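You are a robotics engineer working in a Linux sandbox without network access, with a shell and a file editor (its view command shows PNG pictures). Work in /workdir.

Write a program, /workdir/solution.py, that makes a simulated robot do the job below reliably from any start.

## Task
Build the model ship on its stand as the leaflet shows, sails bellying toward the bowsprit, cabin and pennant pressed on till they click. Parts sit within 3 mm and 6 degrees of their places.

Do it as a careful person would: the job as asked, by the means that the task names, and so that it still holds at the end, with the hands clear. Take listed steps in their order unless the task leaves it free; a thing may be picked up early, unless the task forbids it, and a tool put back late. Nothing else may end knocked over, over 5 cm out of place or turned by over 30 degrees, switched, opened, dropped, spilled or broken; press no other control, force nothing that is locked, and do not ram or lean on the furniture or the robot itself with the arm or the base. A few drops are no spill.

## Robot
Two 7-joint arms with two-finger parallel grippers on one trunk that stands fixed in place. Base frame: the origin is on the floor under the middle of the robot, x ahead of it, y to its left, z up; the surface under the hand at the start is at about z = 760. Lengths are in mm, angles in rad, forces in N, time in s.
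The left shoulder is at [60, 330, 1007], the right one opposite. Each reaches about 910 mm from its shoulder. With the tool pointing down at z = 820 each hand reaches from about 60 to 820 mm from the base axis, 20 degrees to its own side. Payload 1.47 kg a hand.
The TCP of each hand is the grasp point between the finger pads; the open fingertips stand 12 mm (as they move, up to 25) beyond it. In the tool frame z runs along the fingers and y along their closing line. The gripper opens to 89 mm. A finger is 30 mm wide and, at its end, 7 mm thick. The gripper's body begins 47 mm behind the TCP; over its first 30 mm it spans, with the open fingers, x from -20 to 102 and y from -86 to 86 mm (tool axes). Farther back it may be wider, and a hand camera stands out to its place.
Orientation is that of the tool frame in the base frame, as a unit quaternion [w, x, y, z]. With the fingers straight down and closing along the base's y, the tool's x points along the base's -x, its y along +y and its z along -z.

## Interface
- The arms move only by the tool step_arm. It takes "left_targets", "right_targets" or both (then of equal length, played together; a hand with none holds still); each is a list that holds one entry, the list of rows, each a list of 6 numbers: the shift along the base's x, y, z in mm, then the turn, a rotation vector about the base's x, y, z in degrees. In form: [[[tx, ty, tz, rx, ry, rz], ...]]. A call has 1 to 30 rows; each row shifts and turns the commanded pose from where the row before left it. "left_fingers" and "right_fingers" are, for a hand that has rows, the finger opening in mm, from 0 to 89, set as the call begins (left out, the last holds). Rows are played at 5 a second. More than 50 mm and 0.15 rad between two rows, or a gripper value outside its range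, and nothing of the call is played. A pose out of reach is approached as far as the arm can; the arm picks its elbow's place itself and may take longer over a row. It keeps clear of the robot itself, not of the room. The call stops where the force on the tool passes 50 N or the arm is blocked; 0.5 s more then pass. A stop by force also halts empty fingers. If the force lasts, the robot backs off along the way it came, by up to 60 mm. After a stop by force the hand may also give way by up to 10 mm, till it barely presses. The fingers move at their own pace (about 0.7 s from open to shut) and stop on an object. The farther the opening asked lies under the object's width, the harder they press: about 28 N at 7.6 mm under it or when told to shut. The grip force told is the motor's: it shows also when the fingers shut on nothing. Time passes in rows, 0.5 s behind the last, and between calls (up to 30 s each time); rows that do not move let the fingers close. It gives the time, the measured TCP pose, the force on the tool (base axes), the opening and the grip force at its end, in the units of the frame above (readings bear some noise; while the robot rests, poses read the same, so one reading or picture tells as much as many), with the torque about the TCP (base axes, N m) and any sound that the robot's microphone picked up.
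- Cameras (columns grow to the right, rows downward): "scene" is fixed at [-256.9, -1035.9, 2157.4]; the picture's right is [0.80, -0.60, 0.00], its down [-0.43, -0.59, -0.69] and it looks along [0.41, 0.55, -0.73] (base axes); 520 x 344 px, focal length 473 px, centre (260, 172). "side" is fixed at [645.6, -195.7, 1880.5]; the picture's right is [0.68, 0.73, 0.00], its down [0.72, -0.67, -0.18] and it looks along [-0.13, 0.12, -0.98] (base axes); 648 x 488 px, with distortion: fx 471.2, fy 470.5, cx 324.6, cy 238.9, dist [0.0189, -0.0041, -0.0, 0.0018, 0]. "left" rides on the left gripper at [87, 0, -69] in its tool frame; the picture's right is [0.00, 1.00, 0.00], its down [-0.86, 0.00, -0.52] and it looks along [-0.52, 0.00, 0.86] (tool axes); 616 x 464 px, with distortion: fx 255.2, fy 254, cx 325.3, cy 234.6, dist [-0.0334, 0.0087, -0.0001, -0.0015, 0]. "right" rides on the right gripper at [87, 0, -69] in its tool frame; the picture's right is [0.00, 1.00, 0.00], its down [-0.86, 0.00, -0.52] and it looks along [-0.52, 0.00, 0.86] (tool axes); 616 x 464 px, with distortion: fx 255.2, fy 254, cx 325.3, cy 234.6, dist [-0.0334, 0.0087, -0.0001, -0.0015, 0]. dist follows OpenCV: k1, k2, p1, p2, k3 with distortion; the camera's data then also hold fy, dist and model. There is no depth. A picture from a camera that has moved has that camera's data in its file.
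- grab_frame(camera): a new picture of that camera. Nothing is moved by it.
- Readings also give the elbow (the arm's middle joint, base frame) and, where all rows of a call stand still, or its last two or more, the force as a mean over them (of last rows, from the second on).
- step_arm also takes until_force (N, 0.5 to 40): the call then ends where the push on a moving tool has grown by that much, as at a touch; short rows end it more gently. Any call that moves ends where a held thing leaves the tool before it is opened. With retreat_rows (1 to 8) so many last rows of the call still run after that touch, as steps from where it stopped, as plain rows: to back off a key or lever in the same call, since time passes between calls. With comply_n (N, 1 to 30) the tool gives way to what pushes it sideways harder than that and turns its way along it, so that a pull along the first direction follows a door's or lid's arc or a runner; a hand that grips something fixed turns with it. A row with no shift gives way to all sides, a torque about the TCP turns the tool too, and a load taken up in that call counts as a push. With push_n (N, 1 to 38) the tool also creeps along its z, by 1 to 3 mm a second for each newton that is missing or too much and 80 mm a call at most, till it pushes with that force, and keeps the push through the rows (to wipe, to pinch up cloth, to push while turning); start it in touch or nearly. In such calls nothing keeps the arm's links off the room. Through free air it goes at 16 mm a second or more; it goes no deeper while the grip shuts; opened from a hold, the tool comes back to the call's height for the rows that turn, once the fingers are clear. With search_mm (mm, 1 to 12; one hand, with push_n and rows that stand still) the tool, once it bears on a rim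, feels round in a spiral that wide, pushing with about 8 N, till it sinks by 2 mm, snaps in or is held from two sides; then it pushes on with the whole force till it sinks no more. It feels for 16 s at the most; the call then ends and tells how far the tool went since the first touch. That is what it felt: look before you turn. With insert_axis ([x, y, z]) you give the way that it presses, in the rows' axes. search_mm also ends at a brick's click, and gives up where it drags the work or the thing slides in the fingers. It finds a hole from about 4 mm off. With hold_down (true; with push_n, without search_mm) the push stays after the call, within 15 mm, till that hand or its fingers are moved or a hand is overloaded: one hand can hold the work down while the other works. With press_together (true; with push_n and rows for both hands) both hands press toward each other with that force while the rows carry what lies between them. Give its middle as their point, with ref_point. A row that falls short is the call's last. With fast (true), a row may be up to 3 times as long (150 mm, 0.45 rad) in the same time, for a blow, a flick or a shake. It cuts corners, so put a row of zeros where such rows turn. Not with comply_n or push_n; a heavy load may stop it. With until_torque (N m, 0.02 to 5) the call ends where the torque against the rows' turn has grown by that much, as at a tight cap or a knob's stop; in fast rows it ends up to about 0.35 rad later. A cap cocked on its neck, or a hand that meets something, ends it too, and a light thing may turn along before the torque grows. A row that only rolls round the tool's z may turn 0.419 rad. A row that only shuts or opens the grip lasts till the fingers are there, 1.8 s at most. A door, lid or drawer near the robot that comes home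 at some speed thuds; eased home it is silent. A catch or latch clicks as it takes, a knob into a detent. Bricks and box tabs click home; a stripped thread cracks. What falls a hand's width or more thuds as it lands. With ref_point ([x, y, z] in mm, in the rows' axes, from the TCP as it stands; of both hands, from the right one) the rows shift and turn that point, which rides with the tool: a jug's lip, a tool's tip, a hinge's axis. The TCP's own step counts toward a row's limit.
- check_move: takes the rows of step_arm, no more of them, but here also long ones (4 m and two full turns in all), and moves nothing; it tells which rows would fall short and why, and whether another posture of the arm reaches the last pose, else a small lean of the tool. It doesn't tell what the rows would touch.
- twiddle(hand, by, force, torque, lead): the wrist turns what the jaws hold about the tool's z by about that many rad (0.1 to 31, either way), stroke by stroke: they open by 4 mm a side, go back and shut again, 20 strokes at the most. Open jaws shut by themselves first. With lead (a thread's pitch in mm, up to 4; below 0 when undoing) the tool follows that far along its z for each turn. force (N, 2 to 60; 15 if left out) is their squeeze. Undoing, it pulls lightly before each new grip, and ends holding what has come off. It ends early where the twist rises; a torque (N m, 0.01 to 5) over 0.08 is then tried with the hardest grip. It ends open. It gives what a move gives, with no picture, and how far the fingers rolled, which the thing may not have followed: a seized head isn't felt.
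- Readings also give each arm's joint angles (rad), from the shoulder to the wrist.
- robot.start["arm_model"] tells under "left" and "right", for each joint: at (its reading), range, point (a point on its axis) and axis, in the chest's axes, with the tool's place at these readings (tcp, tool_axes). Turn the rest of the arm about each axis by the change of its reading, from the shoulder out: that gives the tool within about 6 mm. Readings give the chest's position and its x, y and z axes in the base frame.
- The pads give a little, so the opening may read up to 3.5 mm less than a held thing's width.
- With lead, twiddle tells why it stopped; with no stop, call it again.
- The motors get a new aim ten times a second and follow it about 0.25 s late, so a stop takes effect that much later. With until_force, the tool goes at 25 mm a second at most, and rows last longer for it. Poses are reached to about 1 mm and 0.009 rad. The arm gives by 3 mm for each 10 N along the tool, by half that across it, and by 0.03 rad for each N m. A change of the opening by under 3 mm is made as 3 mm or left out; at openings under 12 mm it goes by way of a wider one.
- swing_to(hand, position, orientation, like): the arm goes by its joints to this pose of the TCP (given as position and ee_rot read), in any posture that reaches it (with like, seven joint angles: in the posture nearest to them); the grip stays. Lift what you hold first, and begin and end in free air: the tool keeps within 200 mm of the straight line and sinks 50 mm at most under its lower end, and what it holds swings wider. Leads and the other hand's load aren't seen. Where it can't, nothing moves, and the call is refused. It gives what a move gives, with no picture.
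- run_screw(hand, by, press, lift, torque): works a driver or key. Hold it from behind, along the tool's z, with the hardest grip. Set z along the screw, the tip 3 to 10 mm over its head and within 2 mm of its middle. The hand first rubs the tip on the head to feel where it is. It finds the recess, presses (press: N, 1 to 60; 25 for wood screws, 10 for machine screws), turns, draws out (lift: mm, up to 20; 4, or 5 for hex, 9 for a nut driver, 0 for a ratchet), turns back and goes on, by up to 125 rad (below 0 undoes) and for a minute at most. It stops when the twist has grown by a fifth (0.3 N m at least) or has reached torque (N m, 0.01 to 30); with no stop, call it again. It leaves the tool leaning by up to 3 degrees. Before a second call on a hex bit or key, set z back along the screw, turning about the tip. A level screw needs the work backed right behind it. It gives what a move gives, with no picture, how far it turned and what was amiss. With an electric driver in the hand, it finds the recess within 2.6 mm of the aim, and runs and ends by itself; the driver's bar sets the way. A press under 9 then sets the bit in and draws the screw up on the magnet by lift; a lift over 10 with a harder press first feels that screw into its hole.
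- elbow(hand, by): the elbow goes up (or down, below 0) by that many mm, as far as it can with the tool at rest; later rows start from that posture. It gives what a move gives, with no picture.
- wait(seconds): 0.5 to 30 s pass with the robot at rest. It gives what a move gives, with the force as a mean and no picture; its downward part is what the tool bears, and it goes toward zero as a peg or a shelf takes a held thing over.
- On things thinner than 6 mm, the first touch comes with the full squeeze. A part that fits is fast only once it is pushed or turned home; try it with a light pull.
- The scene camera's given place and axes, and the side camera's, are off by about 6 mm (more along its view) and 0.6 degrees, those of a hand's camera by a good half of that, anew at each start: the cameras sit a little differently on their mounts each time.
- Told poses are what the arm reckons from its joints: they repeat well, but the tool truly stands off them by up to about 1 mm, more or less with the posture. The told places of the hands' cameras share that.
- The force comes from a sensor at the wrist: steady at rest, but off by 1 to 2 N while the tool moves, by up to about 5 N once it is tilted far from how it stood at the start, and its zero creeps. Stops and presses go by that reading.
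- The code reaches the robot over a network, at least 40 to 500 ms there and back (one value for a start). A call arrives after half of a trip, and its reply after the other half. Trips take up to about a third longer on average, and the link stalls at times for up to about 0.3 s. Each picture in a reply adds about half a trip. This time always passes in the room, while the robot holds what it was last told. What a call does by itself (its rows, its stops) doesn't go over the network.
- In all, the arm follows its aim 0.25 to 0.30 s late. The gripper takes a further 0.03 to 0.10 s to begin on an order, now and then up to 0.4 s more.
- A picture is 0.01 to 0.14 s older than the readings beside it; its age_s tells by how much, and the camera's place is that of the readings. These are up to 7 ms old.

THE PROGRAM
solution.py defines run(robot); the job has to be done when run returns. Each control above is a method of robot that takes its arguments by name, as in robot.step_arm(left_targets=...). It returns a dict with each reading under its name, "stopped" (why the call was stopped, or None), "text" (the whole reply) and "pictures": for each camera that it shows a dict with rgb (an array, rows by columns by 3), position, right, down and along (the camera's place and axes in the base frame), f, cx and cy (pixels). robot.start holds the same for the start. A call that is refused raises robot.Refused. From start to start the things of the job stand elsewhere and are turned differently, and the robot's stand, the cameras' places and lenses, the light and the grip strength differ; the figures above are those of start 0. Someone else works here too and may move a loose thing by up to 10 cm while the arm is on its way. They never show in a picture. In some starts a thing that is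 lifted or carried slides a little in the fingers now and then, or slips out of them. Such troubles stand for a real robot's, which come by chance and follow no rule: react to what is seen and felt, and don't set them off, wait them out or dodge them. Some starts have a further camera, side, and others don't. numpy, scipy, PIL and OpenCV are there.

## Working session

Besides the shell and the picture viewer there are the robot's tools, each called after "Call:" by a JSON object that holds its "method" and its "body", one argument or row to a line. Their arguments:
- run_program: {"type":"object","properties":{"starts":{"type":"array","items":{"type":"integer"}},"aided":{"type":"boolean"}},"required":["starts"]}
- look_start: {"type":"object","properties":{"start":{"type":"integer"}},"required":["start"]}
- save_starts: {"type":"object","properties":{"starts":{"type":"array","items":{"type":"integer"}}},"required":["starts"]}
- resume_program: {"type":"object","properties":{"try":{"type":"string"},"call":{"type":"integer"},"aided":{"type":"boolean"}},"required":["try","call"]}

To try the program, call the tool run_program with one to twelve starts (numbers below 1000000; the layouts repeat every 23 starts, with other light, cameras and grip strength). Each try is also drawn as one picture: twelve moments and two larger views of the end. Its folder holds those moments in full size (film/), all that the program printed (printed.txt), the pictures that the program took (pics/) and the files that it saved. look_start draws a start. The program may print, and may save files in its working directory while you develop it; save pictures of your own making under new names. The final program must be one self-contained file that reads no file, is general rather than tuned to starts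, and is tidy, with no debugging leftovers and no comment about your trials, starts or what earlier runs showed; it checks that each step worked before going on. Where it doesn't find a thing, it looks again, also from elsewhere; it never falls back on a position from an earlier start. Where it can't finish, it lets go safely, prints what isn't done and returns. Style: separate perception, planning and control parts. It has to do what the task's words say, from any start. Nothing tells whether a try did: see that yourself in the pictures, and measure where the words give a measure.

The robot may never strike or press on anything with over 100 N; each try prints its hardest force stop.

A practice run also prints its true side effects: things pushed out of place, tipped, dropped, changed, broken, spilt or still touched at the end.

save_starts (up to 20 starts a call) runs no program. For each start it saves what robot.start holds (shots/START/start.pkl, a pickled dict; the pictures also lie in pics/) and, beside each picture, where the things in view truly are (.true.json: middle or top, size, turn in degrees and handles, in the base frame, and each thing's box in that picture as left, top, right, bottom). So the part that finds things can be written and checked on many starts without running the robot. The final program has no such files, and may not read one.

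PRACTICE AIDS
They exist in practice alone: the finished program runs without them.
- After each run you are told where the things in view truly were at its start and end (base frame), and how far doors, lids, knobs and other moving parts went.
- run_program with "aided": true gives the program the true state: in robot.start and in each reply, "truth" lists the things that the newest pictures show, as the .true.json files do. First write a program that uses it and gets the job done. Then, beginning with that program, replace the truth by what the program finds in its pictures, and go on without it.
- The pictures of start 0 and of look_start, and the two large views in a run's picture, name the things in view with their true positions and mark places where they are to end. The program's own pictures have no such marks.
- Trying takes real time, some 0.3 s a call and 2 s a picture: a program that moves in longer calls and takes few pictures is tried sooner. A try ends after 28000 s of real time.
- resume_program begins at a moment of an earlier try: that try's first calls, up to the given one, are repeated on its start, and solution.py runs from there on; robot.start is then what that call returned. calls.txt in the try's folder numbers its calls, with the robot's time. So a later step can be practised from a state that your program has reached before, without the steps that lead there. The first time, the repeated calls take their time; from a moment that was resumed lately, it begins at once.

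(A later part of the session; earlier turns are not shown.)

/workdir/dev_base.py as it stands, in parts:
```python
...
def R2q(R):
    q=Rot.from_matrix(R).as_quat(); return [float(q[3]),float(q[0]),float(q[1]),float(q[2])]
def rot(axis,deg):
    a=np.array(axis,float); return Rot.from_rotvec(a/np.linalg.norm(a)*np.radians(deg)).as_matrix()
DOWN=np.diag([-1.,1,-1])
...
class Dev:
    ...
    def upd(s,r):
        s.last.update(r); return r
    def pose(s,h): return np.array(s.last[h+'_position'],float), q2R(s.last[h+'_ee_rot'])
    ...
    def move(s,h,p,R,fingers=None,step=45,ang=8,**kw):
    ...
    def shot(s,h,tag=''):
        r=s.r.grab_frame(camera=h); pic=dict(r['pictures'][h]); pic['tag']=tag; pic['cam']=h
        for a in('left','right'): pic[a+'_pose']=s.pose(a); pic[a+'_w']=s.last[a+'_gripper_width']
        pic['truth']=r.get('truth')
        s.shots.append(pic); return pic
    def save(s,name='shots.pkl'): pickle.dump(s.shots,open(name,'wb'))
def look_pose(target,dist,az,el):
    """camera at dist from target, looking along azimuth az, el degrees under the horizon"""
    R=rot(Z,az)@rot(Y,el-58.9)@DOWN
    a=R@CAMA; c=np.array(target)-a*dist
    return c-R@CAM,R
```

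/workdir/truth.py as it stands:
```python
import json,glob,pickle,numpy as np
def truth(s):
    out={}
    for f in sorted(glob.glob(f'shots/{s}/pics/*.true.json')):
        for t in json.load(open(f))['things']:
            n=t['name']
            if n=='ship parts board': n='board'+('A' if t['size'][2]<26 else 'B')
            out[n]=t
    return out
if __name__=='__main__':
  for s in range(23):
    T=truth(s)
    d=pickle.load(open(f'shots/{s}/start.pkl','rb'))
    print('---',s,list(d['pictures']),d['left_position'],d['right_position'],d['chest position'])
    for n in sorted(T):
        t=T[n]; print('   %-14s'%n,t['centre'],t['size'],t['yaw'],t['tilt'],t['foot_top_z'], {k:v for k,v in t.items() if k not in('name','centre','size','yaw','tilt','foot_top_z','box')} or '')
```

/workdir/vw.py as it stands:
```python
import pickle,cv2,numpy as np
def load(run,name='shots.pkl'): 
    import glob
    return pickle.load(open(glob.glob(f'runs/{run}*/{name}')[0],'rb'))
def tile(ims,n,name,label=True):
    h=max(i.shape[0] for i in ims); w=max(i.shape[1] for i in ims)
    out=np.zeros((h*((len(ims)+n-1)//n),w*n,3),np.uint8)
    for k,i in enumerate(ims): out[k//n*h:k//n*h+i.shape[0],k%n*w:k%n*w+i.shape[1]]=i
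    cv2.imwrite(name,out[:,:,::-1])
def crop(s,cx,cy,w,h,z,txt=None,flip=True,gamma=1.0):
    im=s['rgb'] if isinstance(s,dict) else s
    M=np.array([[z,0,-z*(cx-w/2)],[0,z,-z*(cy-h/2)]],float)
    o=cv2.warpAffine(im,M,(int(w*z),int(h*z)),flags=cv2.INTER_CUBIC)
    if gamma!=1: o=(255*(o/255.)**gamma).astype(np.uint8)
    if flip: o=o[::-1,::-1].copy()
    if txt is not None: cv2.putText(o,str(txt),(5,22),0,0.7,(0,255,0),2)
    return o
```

View /workdir/v/a.png

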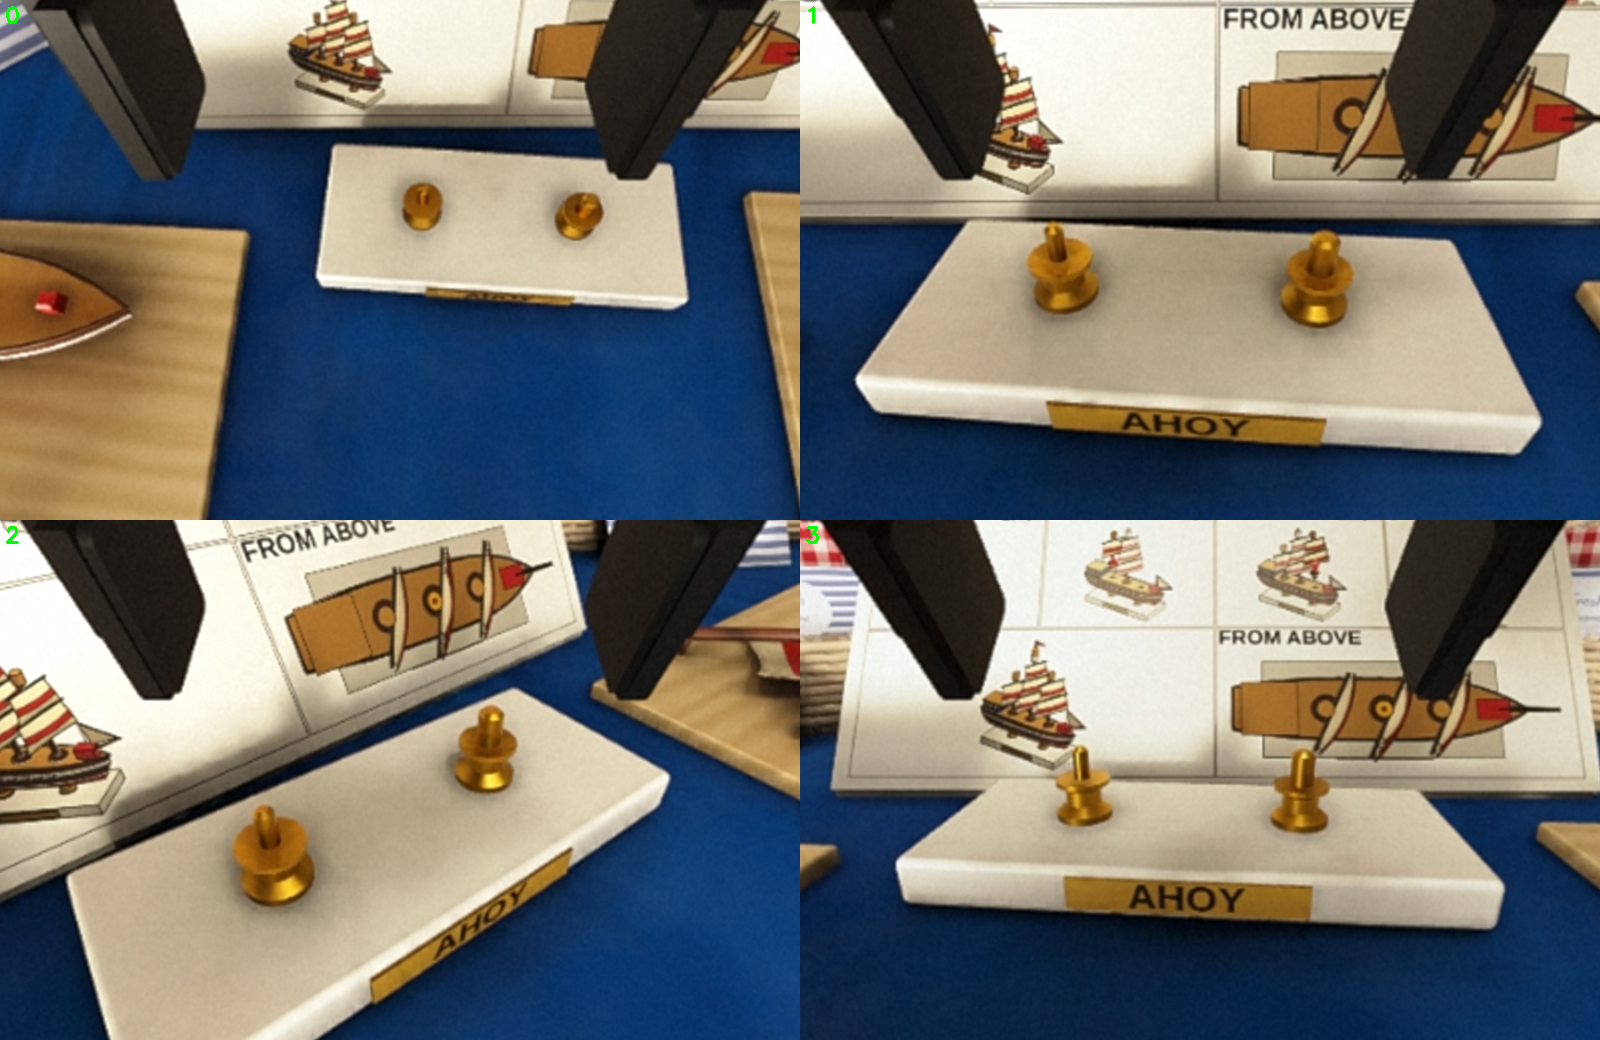

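View /workdir/v/b.png

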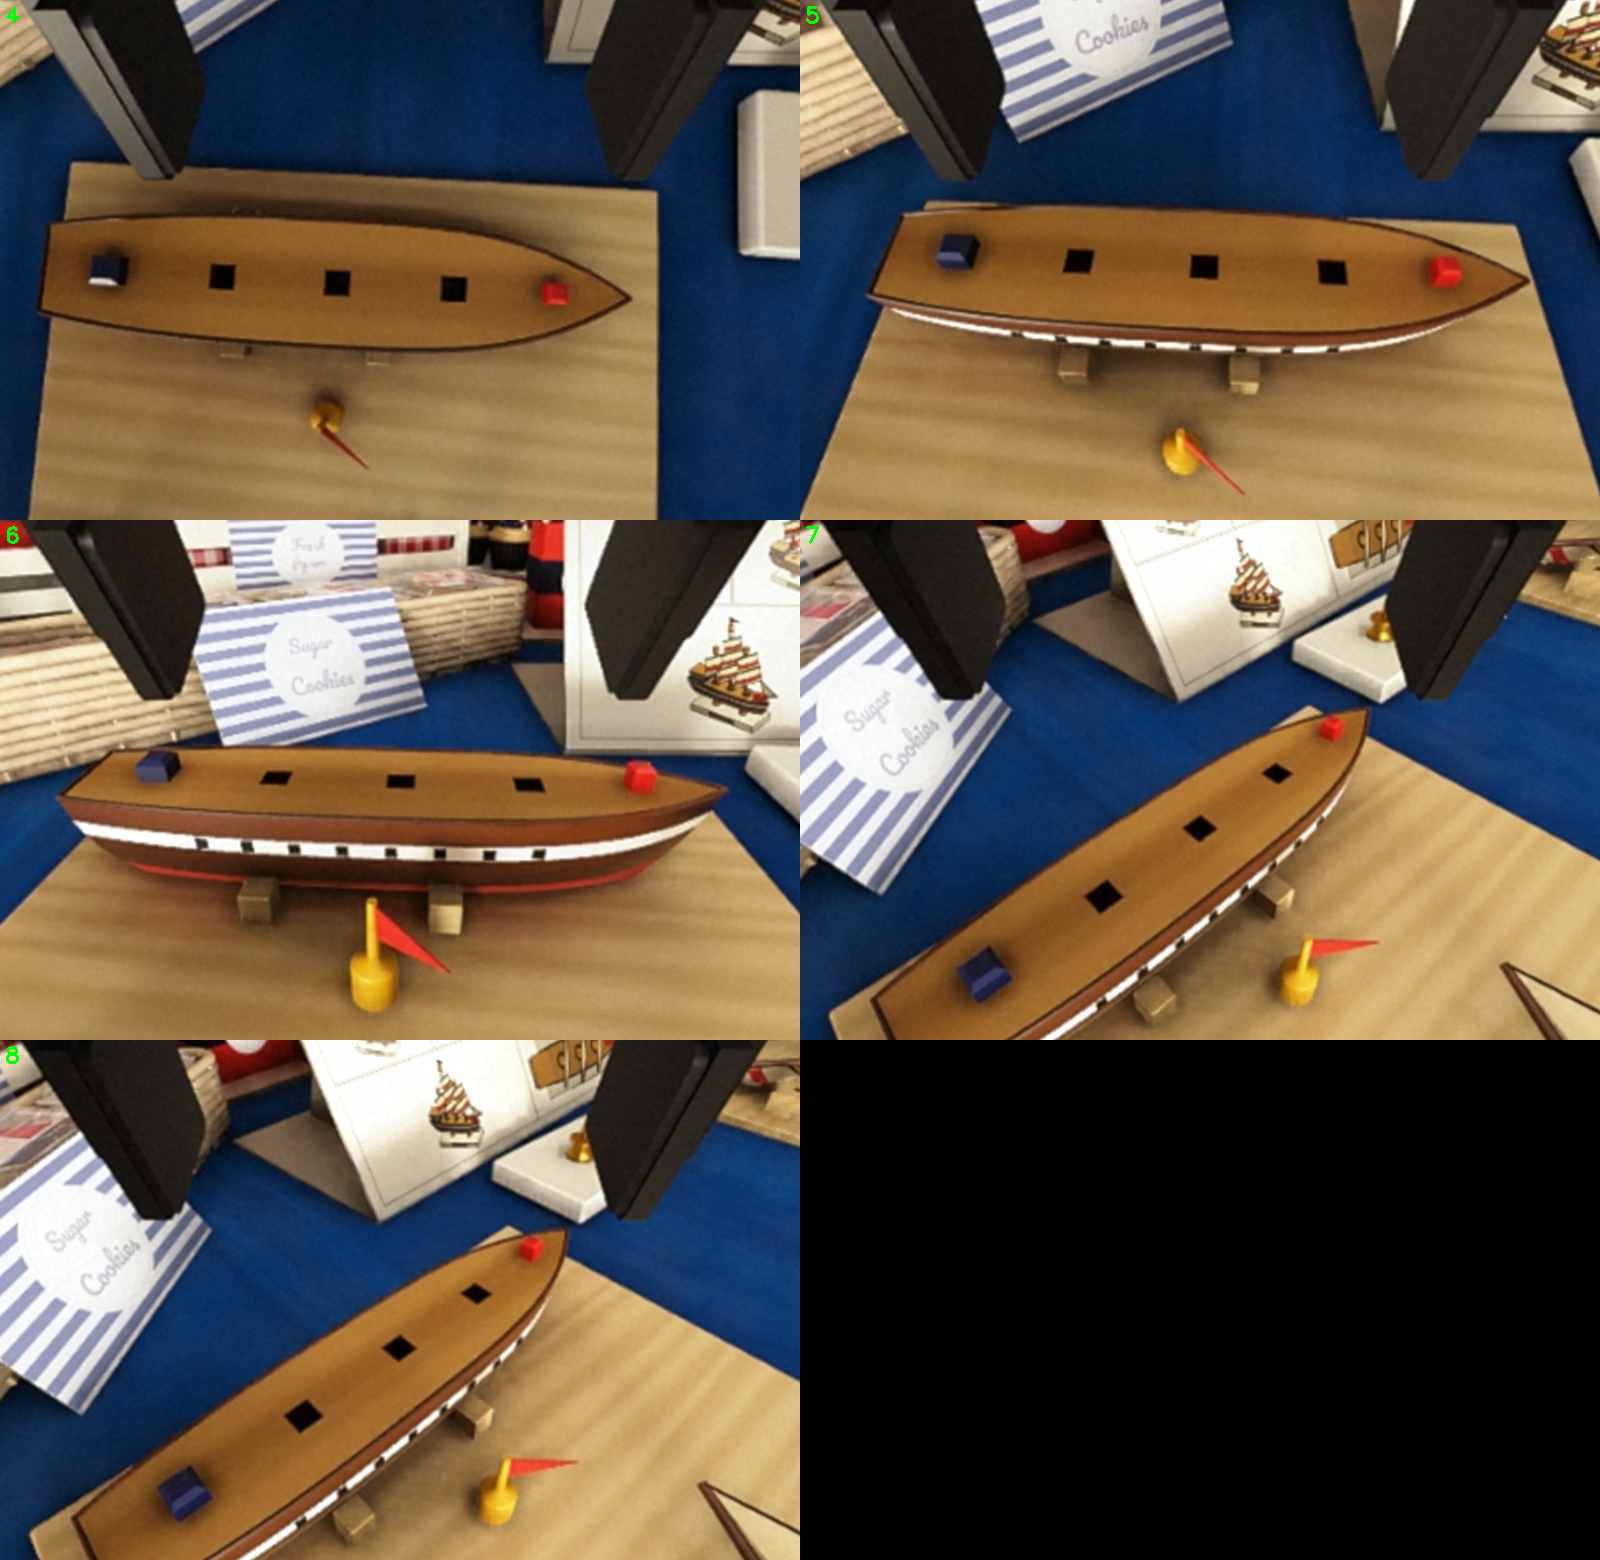

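```bash
cd /workdir; python3 -c "
from vw import *
S=load('004')
tile([crop(S[i],325,235,130,130,3,i,gamma=0.75) for i in range(15,27)],4,'v/a.png')
tile([crop(S[i],325,225,260,220,2.2,i,gamma=0.8) for i in (28,29,30,32,33,34,36,37,38)],3,'v/b.png')
"
```

```text
(no output)
```

View /workdir/v/a.png

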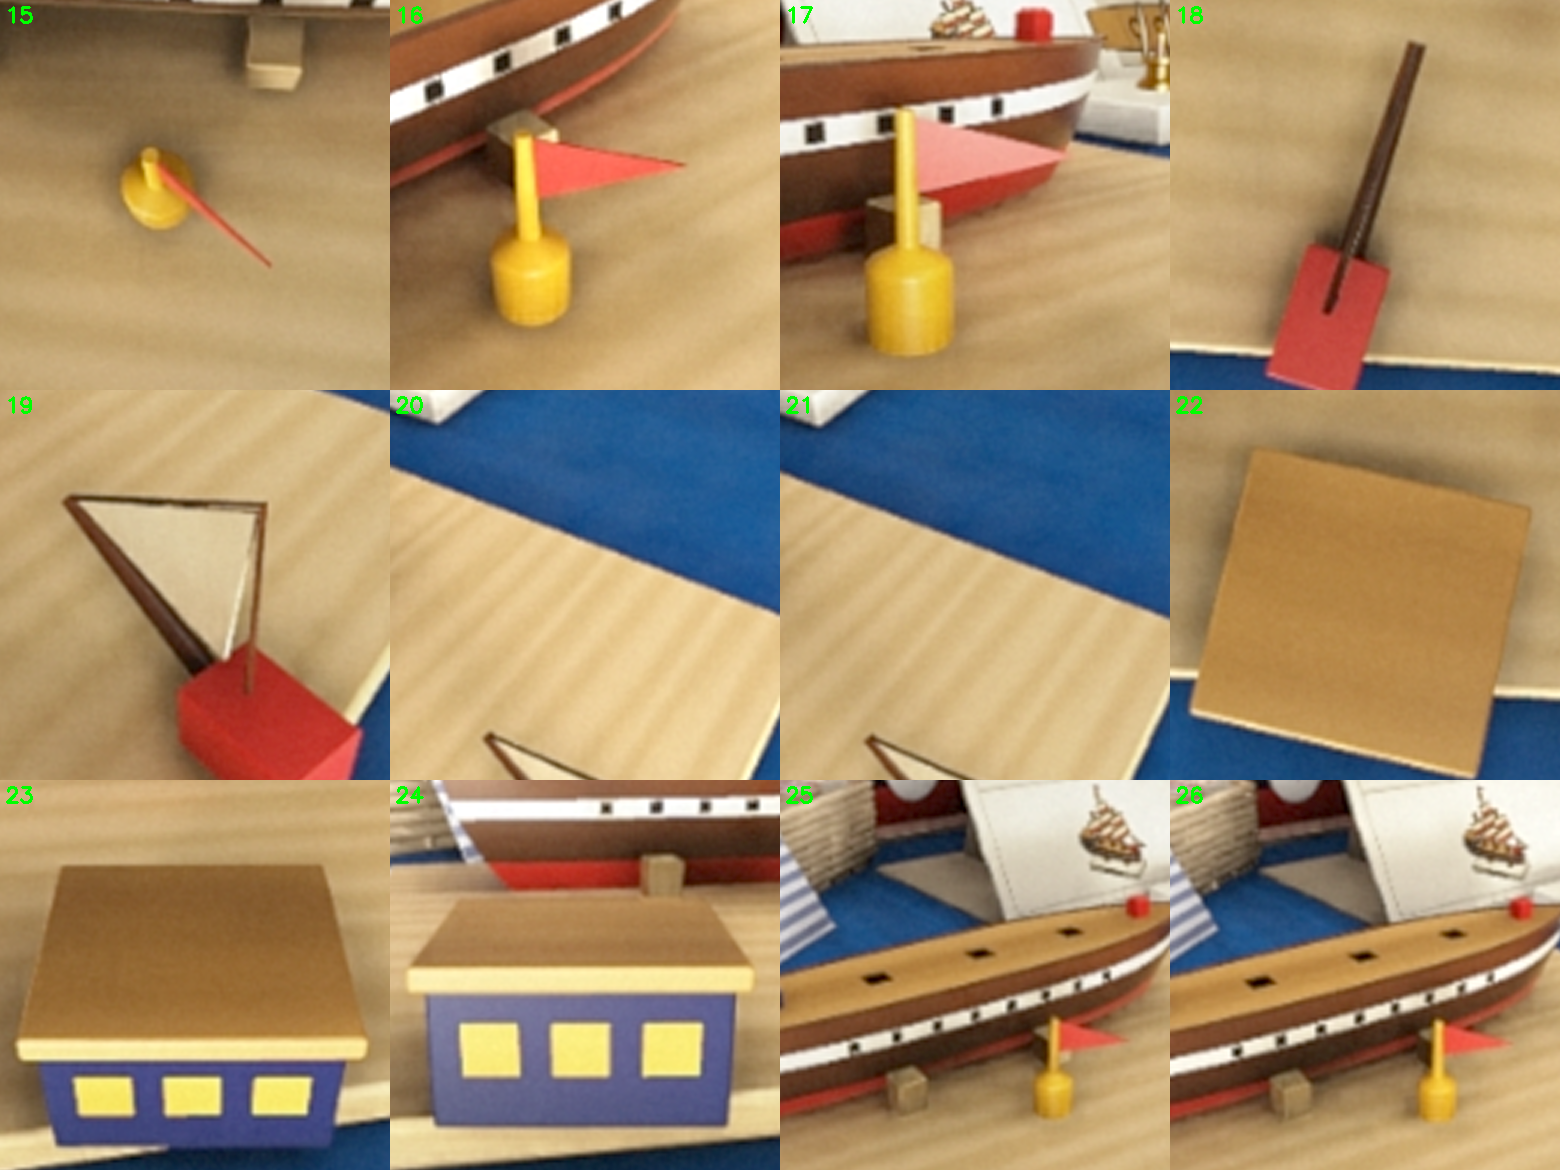

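View /workdir/v/b.png

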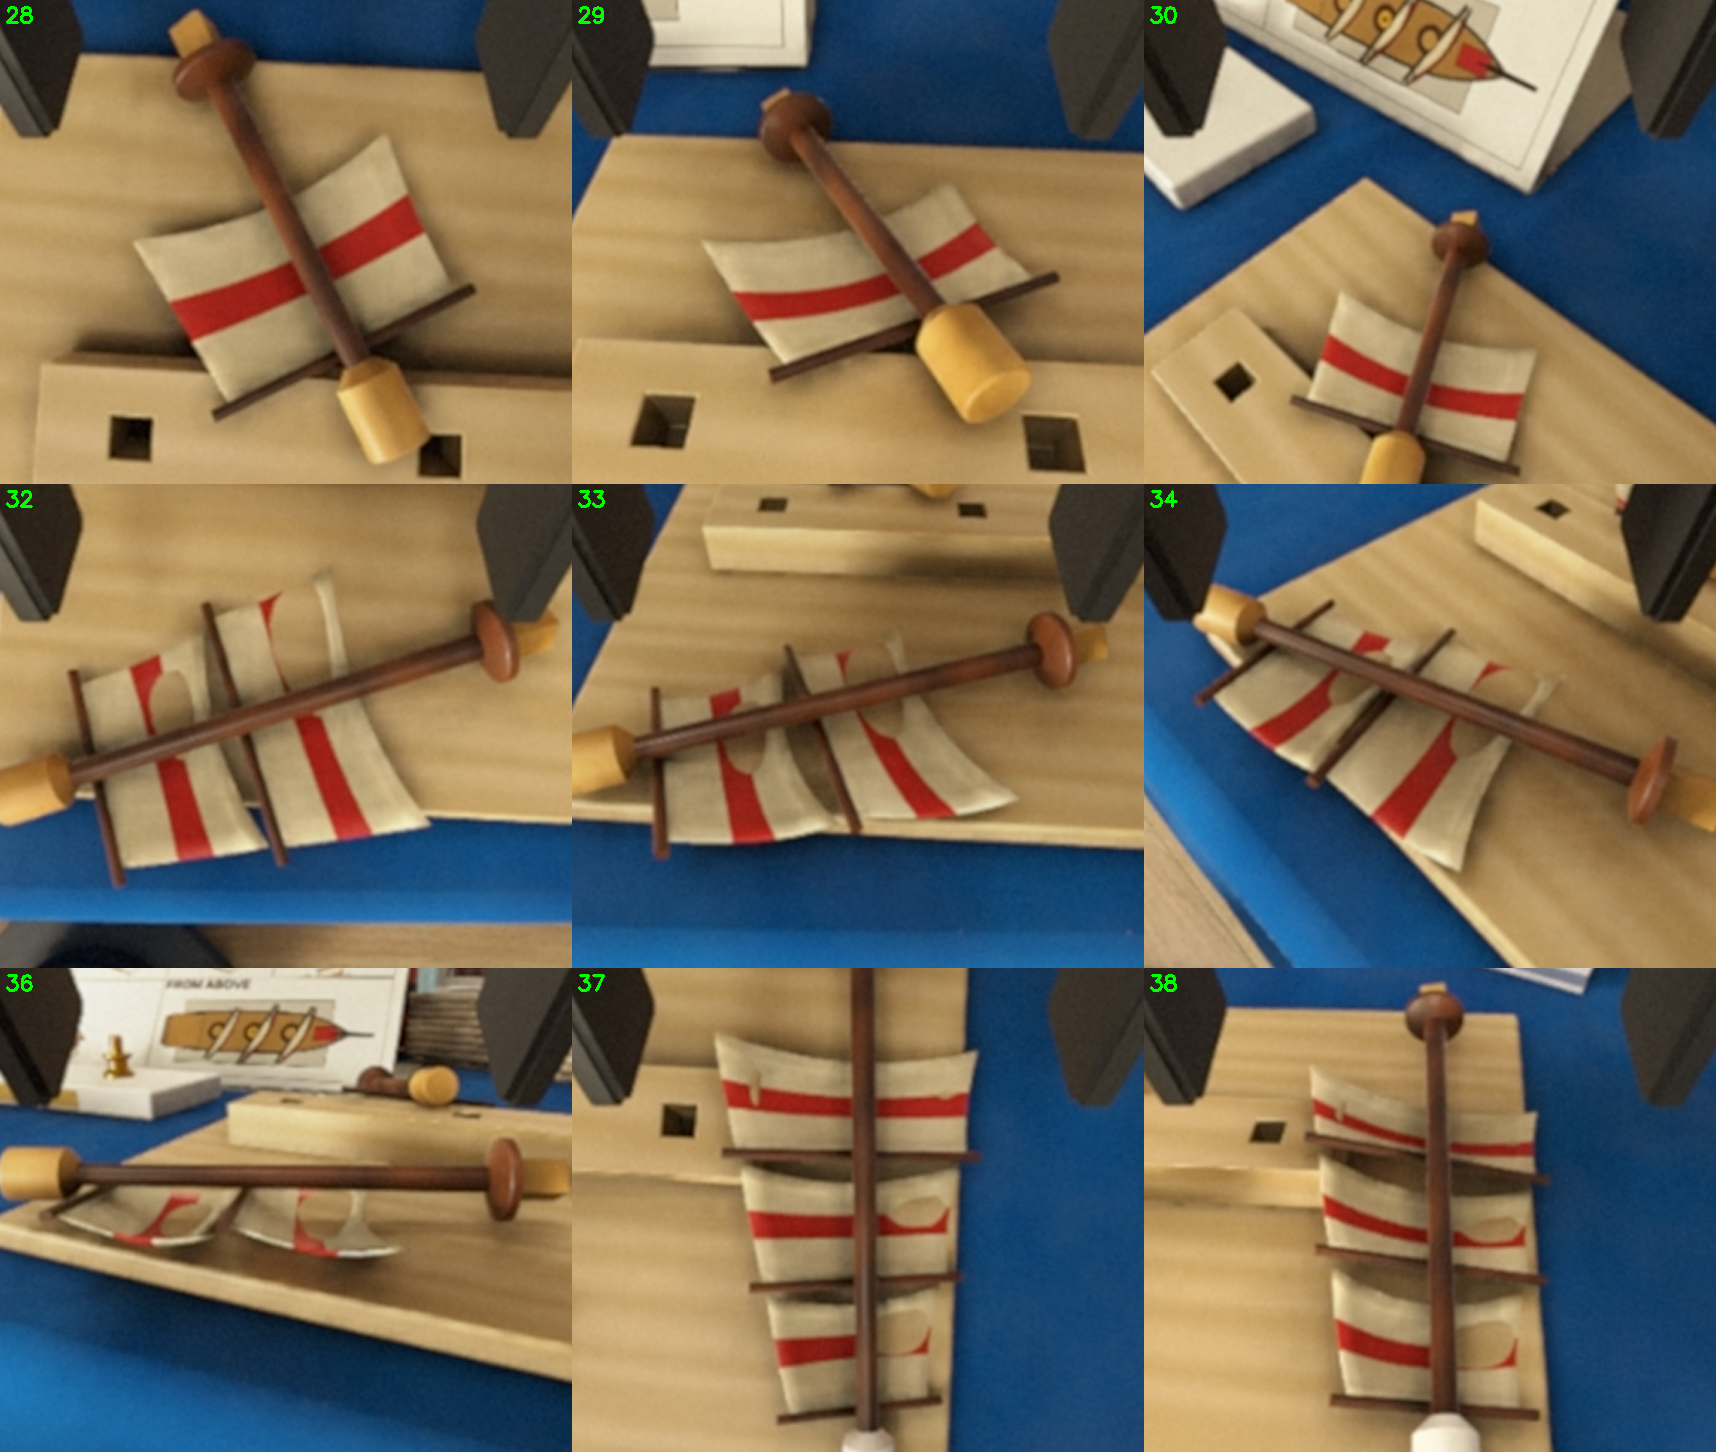

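```bash
cd /workdir; cat >> vw.py <<'E'
def proj(p,P):
    d=np.atleast_2d(P)-p['position']; z=d@p['along']; x=d@p['right']/z; y=d@p['down']/z
    if 'dist' in p:
        k1,k2,p1,p2,k3=p['dist']; r2=x*x+y*y; f=1+r2*(k1+r2*(k2+r2*k3))
        x,y=x*f+2*p1*x*y+p2*(r2+2*x*x),y*f+p1*(r2+2*y*y)+2*p2*x*y
    return np.c_[p['cx']+p['f']*x,p['cy']+p.get('fy',p['f'])*y]
def ortho(p,x0,x1,y0,y1,z,res=1.0):
    xs=np.arange(x1,x0,-res); ys=np.arange(y1,y0,-res)
    Y,X=np.meshgrid(ys,xs); uv=proj(p,np.c_[X.ravel(),Y.ravel(),np.full(X.size,z)]).astype(np.float32)
    return cv2.remap(p['rgb'],uv[:,0].reshape(X.shape),uv[:,1].reshape(X.shape),cv2.INTER_CUBIC)
E
python3 -c "
from vw import *
from truth import truth
ims=[]
for s in range(23):
    d=pickle.load(open(f'shots/{s}/start.pkl','rb')); T=truth(s)
    c=np.mean([T[k+' mast']['centre'] for k in('tall','short','middle')],0)
    if 'boardB' in T: c=np.array(T['boardB']['centre'])
    im=ortho(d['pictures']['right'],c[0]-190,c[0]+190,c[1]-280,c[1]+280,780,1.2)
    cv2.putText(im,str(s),(5,22),0,0.7,(0,255,0),2); ims.append(im)
tile(ims,4,'v/a.png')
"
```

```text
(no output)
```

View /workdir/v/a.png

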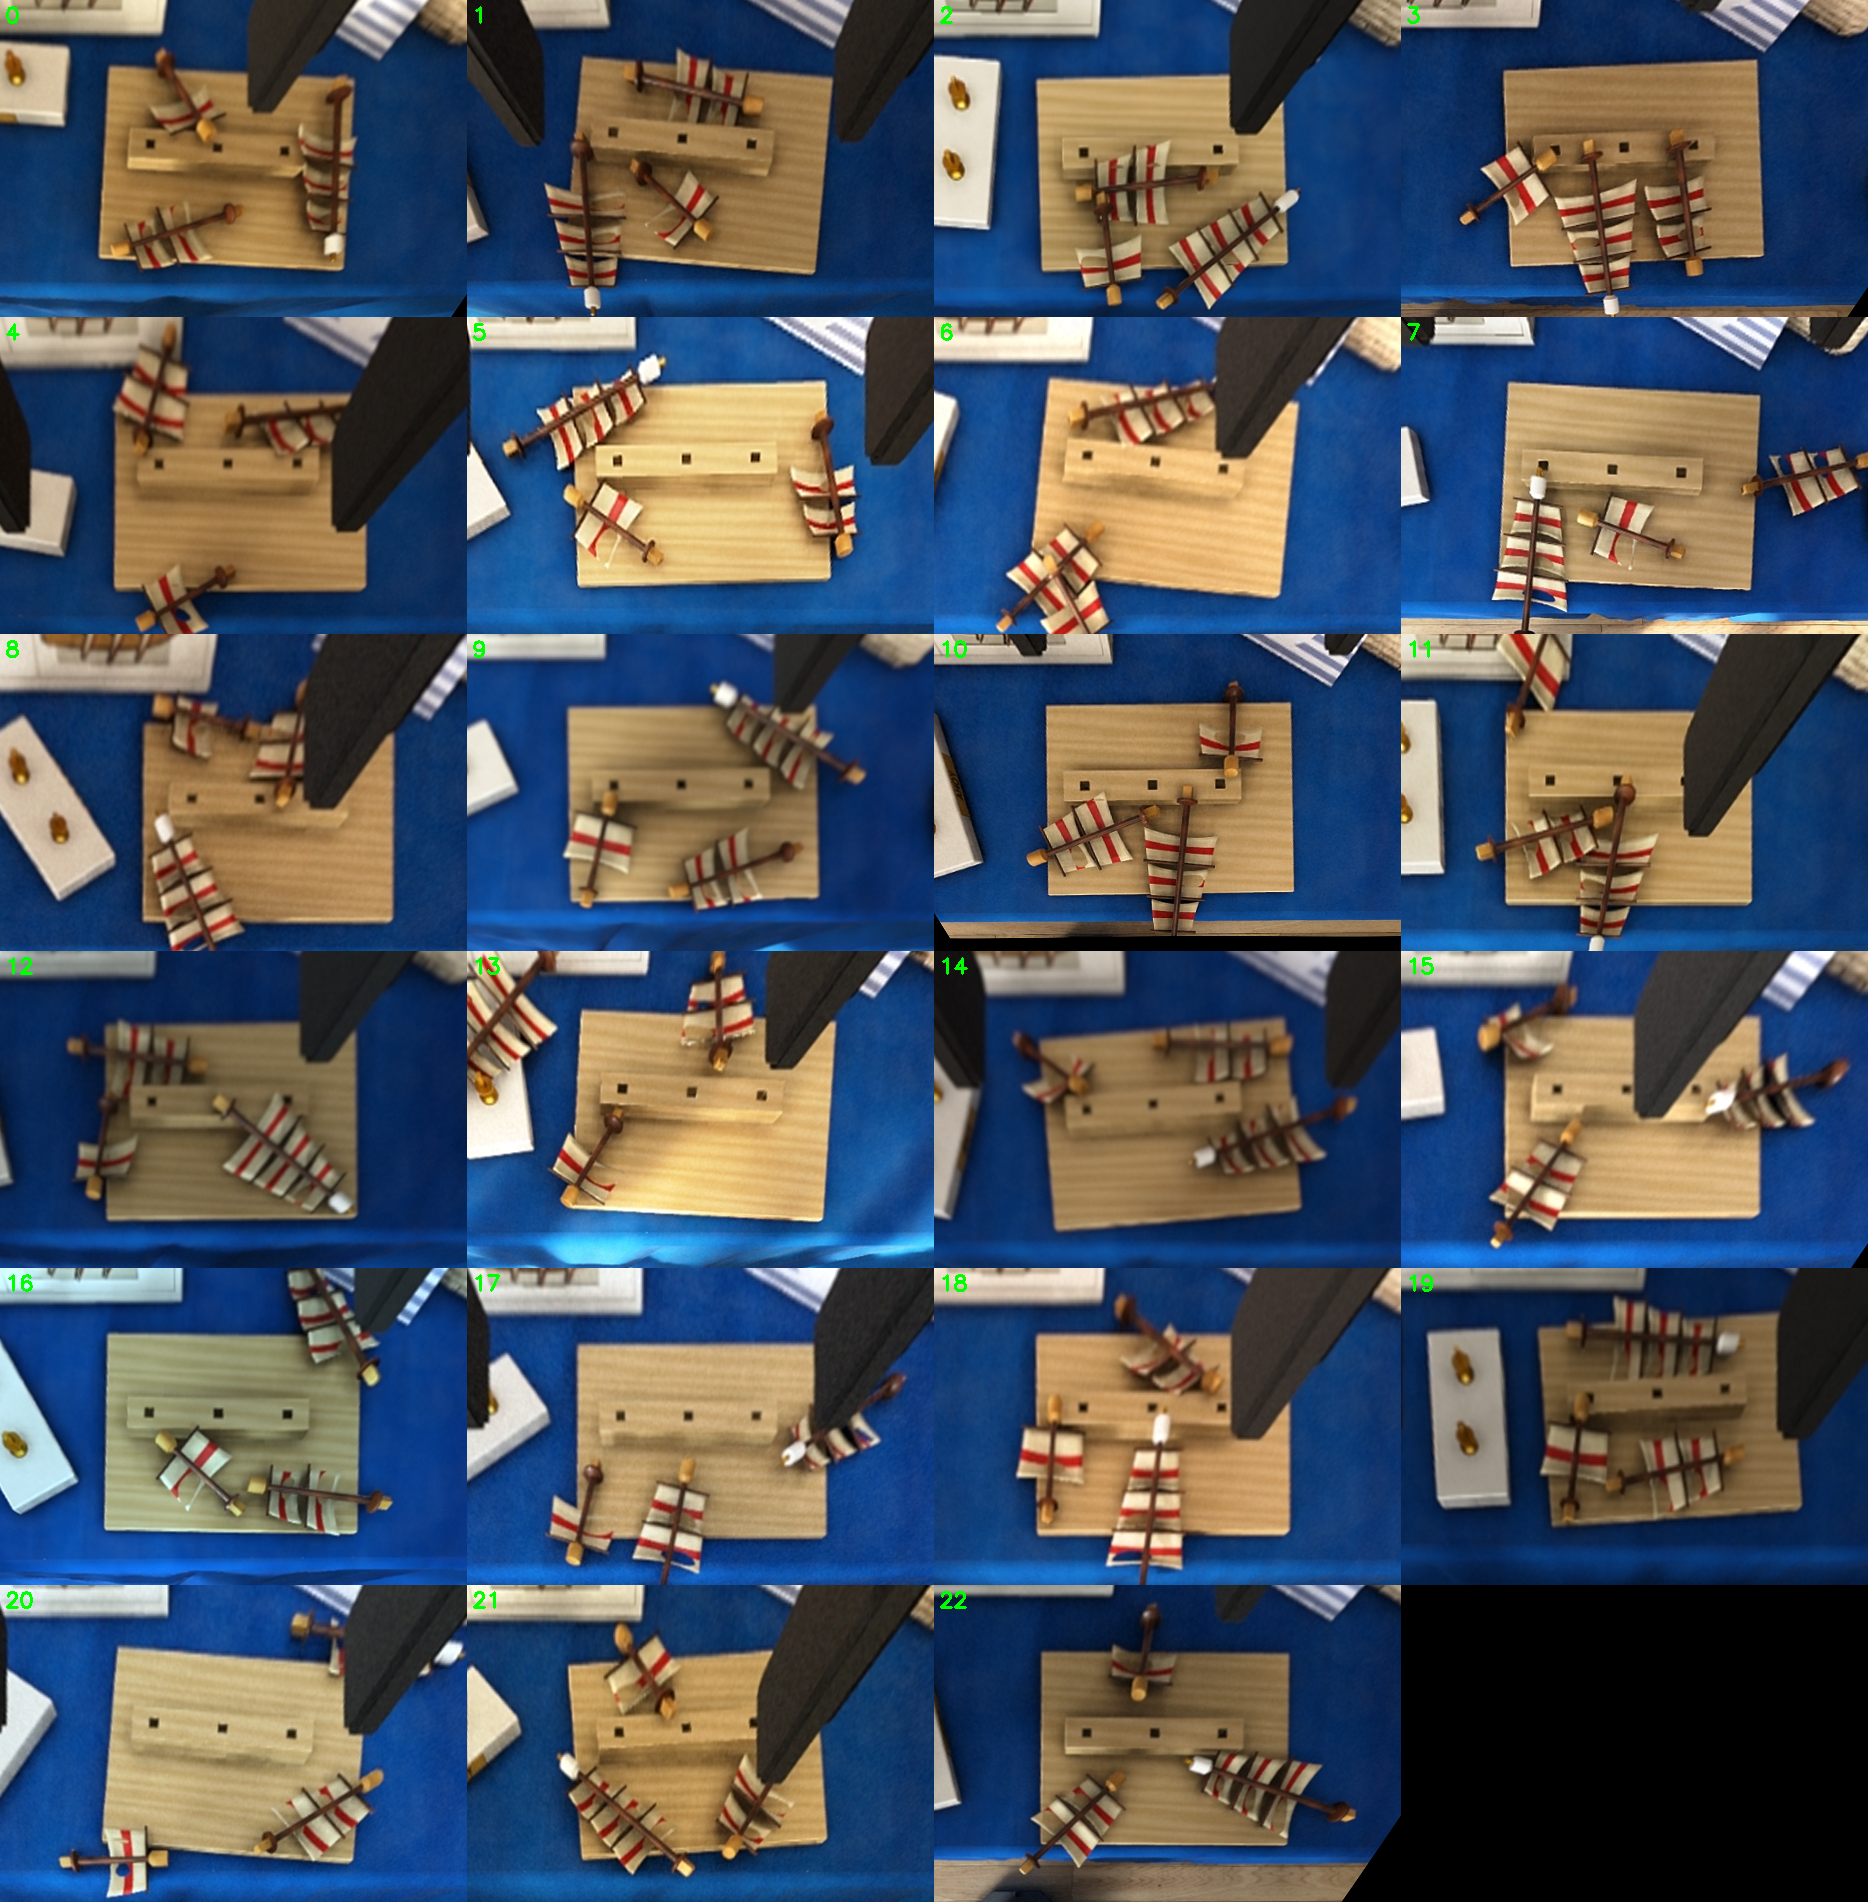

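```bash
cd /workdir
cat > kin.py <<'E'
import numpy as np
from scipy.spatial.transform import Rotation as Rot
def skew(a): return np.array([[0,-a[2],a[1]],[a[2],0,-a[0]],[-a[1],a[0],0]])
class Kin:
    def __init__(s,start,h):
        m=start['arm_model'][h]; c=np.array(start['chest position']); A=np.array(start['chest axes']).T
        s.at=np.array(m['at']); s.lo,s.hi=np.array(m['range']).T
        s.pt=np.array(m['point'])@A.T+c; s.ax=np.array(m['axis'])@A.T; s.ax/=np.linalg.norm(s.ax,axis=1)[:,None]
        s.tcp=A@np.array(m['tcp'])+c; s.R=A@np.array(m['tool_axes']).T
        s.K=[skew(a) for a in s.ax]; s.K2=[k@k for k in s.K]
    def fk(s,q):
        R=np.eye(3); t=np.zeros(3); P=[];A=[]
        for i in range(7):
            P.append(R@s.pt[i]+t); A.append(R@s.ax[i])
            d=q[i]-s.at[i]; Ri=np.eye(3)+np.sin(d)*s.K[i]+(1-np.cos(d))*s.K2[i]
            t=t+R@(s.pt[i]-Ri@s.pt[i]); R=R@Ri
        return R@s.tcp+t,R@s.R,np.array(P),np.array(A)
E
python3 -c "
import pickle,re,numpy as np
from kin import *
d=pickle.load(open('shots/0/start.pkl','rb'))
K={h:Kin(d,h) for h in('left','right')}
for h in K:
    p,R,P,A=K[h].fk(np.zeros(7)); print(h,p.round(1),R.round(3),P.round(1),A.round(3),sep='\n')
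E=[]
for l in open('runs/004_start0/printed.txt'):
    m=re.match(r'move (\w+) \[(.*?)\] err \[(.*?)\].* J \[(.*?)\]',l)
    if m:
        p=np.array(m[2].split(),float)+np.array(m[3].split(),float); q=np.array(m[4].split(','),float)
        E.append(K[m[1]].fk(q)[0]-p)
E=np.array(E); print(E.mean(0),E.std(0),abs(E).max(0))
"

```

```text
left
[ -40.8  329.9 1889.3]
[[-1. -0. -0.]
 [ 0. -1. -0.]
 [-0. -0.  1.]]
[[  60.1  329.9 1007. ]
 [  60.1  329.9 1007. ]
 [  60.   329.9 1300. ]
 [ 112.6  329.8 1300. ]
 [  35.1  329.9 1642.5]
 [  35.1  329.9 1642.5]
 [ -40.8  329.9 1739.5]]
[[ 0.  0. -1.]
 [ 0.  1.  0.]
 [-0. -0. -1.]
 [ 0.  1.  0.]
 [-0.  0. -1.]
 [ 0.  1.  0.]
 [ 0.  0. -1.]]
right
[ -41.1 -330.1 1889.4]
[[-1. -0.  0.]
 [ 0. -1. -0.]
 [ 0. -0.  1.]]
[[  59.9 -330.1 1007. ]
 [  59.9 -330.1 1007. ]
 [  60.  -330.2 1300. ]
 [ 112.4 -330.1 1300. ]
 [  34.9 -330.1 1642.5]
 [  34.9 -330.1 1642.5]
 [ -41.1 -330.1 1739.6]]
[[ 0.  0.  1.]
 [ 0.  1.  0.]
 [ 0. -0.  1.]
 [ 0.  1. -0.]
 [ 0.  0.  1.]
 [-0.  1. -0.]
 [ 0. -0.  1.]]
[ 0.02426584 -0.17292633  0.05064416] [0.2657232  0.44724706 0.32274235] [0.62484313 1.24715644 0.871087  ]
```

```bash
cd /workdir; cat dev_base.py > solution.py; cat >> solution.py <<'E'
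def run(robot):
    d=Dev(robot)
    r=robot.check_move(right_targets=[[[0,0,0,0,0,90],[0,0,0,0,0,90]]]); print({k:v for k,v in r.items() if k!='truth'})
    r=robot.check_move(right_targets=[[[400,0,0,0,0,0],[0,0,-100,0,0,0]]]); print({k:v for k,v in r.items() if k!='truth'})
    # left gripper seen from the right camera
    d.move('left',[450,120,950],DOWN)
    R=rot(Z,90)@rot(Y,5-58.9)@DOWN
    p,R=look_pose([450,120,1030],330,90,5)
    try:
        r=d.upd(robot.swing_to(hand='right',position=list(map(float,p)),orientation=R2q(R))); print(r['text'])
    except robot.Refused as e: print('refused',e)
    d.shot('right','grip_side')
    d.move('left',[450,120,950],rot(Z,-90)@DOWN); d.shot('right','grip_front')
    p,R=look_pose([450,120,980],200,90,5); d.move('right',p,R)
    for w in (89,60,40,20,8,0):
        d.move('left',[450,120,950],rot(Z,-90)@DOWN,fingers=w); d.upd(robot.wait(seconds=0.5)); d.shot('right','w%d'%w); d.shot('left','w%d'%w)
    d.move('left',[450,120,950],DOWN); d.shot('right','closed_side')
    d.move('left',[450,200,1000],DOWN)
    r=d.upd(robot.swing_to(hand='right',position=[450,-250,1000],orientation=R2q(DOWN))); print(r['text'])
    # touch table
    for w in (0,8,20,40,60,89):
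        d.move('left',[520,10,800],DOWN,fingers=w); d.upd(robot.wait(seconds=0.5))
        r=d.move('left',[520,10,760],DOWN,step=2,until_force=3)
        r=d.upd(robot.wait(seconds=0.5)); print('touch',w,r['left_position'],r['left_force'],r['left_gripper_width'])
        d.move('left',[520,10,800],DOWN)
    d.move('left',[450,200,1000],DOWN)
    # stand
    R=rot(Z,-94)@DOWN
    d.move('right',[663,-61,880],R,fingers=89)
    d.shot('right','overstand')
    r=d.move('right',[663,-61,778],R,step=4,until_force=4)
    r=d.move('right',d.pose('right')[0],R,fingers=70); r=d.upd(robot.wait(seconds=1)); print(r['text'])
    r=d.move('right',[663,-61,800],R,step=5); r=d.upd(robot.wait(seconds=1)); print(r['text'])
    d.move('right',[540,-61,800],rot(Z,-50)@R)
    r=d.move('right',[540,-61,770],rot(Z,-50)@R,step=2,until_force=10)
    d.move('right',d.pose('right')[0],rot(Z,-50)@R,fingers=89)
    d.move('right',[540,-61,950],rot(Z,-50)@R)
    d.save()
E
```

```text
(no output)
```

Call:
{"method": "run_program", "body": {
  "starts": [0],
  "aided": true
}}

```text
start 0: the program ran to its end; ended at 120 s after 84 calls; force stops 0; side effects: none; picture: runs/005_start0/film.png
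truly, at the start (base frame, mm): ship stand middle [663.0, -61.0, 784.0], turned -94.0 degrees; ship hull middle [609.0, 248.0, 796.0], turned -93.0 degrees; short mast middle [630.0, -302.0, 782.0], turned -91.0 degrees; tall mast middle [541.0, -481.0, 782.0], turned -67.0 degrees; middle mast middle [470.0, -298.0, 779.0], turned -162.0 degrees; bowsprit middle [459.0, 219.0, 799.0], turned -17.0 degrees; stern cabin middle [449.0, 358.0, 782.0], turned 77.0 degrees; pennant cap middle [540.0, 247.0, 789.0], turned -135.0 degrees; ship parts board middle [549.0, 246.0, 771.0], turned -93.0 degrees; ship parts board middle [558.0, -363.0, 774.0], turned -93.0 degrees
truly, at the end (base frame, mm): ship stand middle [663.0, -61.0, 784.0], turned -94.0 degrees; ship hull middle [609.0, 248.0, 796.0], turned -93.0 degrees; short mast middle [630.0, -302.0, 782.0], turned -91.0 degrees; tall mast middle [541.0, -481.0, 782.0], turned -67.0 degrees; middle mast middle [470.0, -298.0, 779.0], turned -162.0 degrees; bowsprit middle [459.0, 219.0, 799.0], turned -17.0 degrees; stern cabin middle [449.0, 358.0, 782.0], turned 77.0 degrees; pennant cap middle [540.0, 247.0, 789.0], turned -135.0 degrees; ship parts board middle [558.0, -363.0, 774.0], turned -93.0 degrees; ship parts board middle [549.0, 246.0, 771.0], turned -93.0 degrees; leaflet middle [830.0, -70.0, 893.0], turned -90.0 degrees; striped menu card middle [794.0, 306.0, 802.0], turned -55.0 degrees
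J [-1.895, -1.761, 0.899, 1.894, 1.543, 2.264, 3.06] [] t 86.8
time: 88.5
left_position: [450.0, 200.4, 999.7]
left_ee_rot: [-0.002, -0.001, 1.0, -0.002]
left_force: [-0.1, -0.2, -0.6]
left_mean force: [0.03, -0.14, -0.34]
left_wrist_torque: [0.04, -0.02, 0.01]
left_gripper_width: 88.7
left_gripper_force: 0.1
left_joint angles: [2.232, -1.471, -0.976, 2.047, -1.169, 2.035, -1.873]
left_elbow: [272.0, 531.0, 1065.9]
right_position: [516.4, -189.4, 957.5]
right_ee_rot: [-0.001, 0.253, 0.967, -0.003]
right_force: [0.1, 0.1, -0.1]
right_mean force: [0.07, 0.02, -0.09]
right_wrist_torque: [-0.02, 0.02, 0.0]
right_gripper_width: 69.9
right_gripper_force: 0.1
right_joint angles: [-1.895, -1.761, 0.899, 1.894, 1.543, 2.264, 3.06]
right_elbow: [193.1, -64.9, 983.8]
chest position: [-0.0, -0.1, 1007.0]
chest axes: [[1.0, 0.0, 0.0], [0.0, 1.0, 0.0], [0.0, 0.0, 1.0]]
move right [663 -61 800] err [-146.6 -128.4  157.5] [-0.2  0.3 64.7] None F [-0.1, -0.1, 0.0] w 69.9 J [-1.895, -1.761, 0.899, 1.894, 1.543, 2.264, 3.06] [] t 90.2
time: 91.8
left_position: [450.0, 200.4, 999.7]
left_ee_rot: [-0.002, -0.001, 1.0, -0.002]
left_force: [0.1, 0.0, -0.4]
left_mean force: [0.05, -0.11, -0.37]
left_wrist_torque: [0.01, 0.01, 0.01]
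left_gripper_width: 88.7
left_gripper_force: 0.0
left_joint angles: [2.232, -1.471, -0.976, 2.047, -1.169, 2.035, -1.873]
left_elbow: [272.0, 531.0, 1065.9]
right_position: [516.5, -189.4, 957.5]
right_ee_rot: [-0.001, 0.253, 0.967, -0.003]
right_force: [0.2, -0.1, 0.1]
right_mean force: [0.08, 0.03, -0.09]
right_wrist_torque: [0.01, 0.04, 0.0]
right_gripper_width: 69.9
right_gripper_force: 0.0
right_joint angles: [-1.895, -1.761, 0.899, 1.894, 1.543, 2.264, 3.06]
right_elbow: [193.1, -64.9, 983.8]
chest position: [-0.0, -0.1, 1007.0]
chest axes: [[1.0, 0.0, 0.0], [0.0, 1.0, 0.0], [0.0, 0.0, 1.0]]
move right [540 -61 800] err [ -23.6 -128.4  157.5] [  0.    0.4 114.7] None F [0.1, -0.2, 0.0] w 69.9 J [-1.895, -1.761, 0.899, 1.894, 1.543, 2.264, 3.06] [] t 92.6
move right [540 -61 770] err [ -63.6 -115.4  115. ] [  7.2  10.7 114.9] None F [0.0, 0.1, 0.1] w 69.9 J [-1.861, -1.972, 0.92, 1.937, 1.581, 2.407, 3.061] [] t 118.0
move right [ 476.4 -176.4  885. ] err [-0.4  0.3  0.1] [  7.5  10.6 114.7] None F [0.2, 0.1, 0.1] w 88.7 J [-1.861, -1.969, 0.922, 1.936, 1.581, 2.409, 3.06] [] t 119.4
move right [540 -61 950] err [ -64.  -115.1  -64.9] [  7.5  10.6 114.9] None F [0.0, 0.1, 0.0] w 88.7 J [-1.861, -1.969, 0.922, 1.936, 1.581, 2.409, 3.06] [] t 120.2
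```

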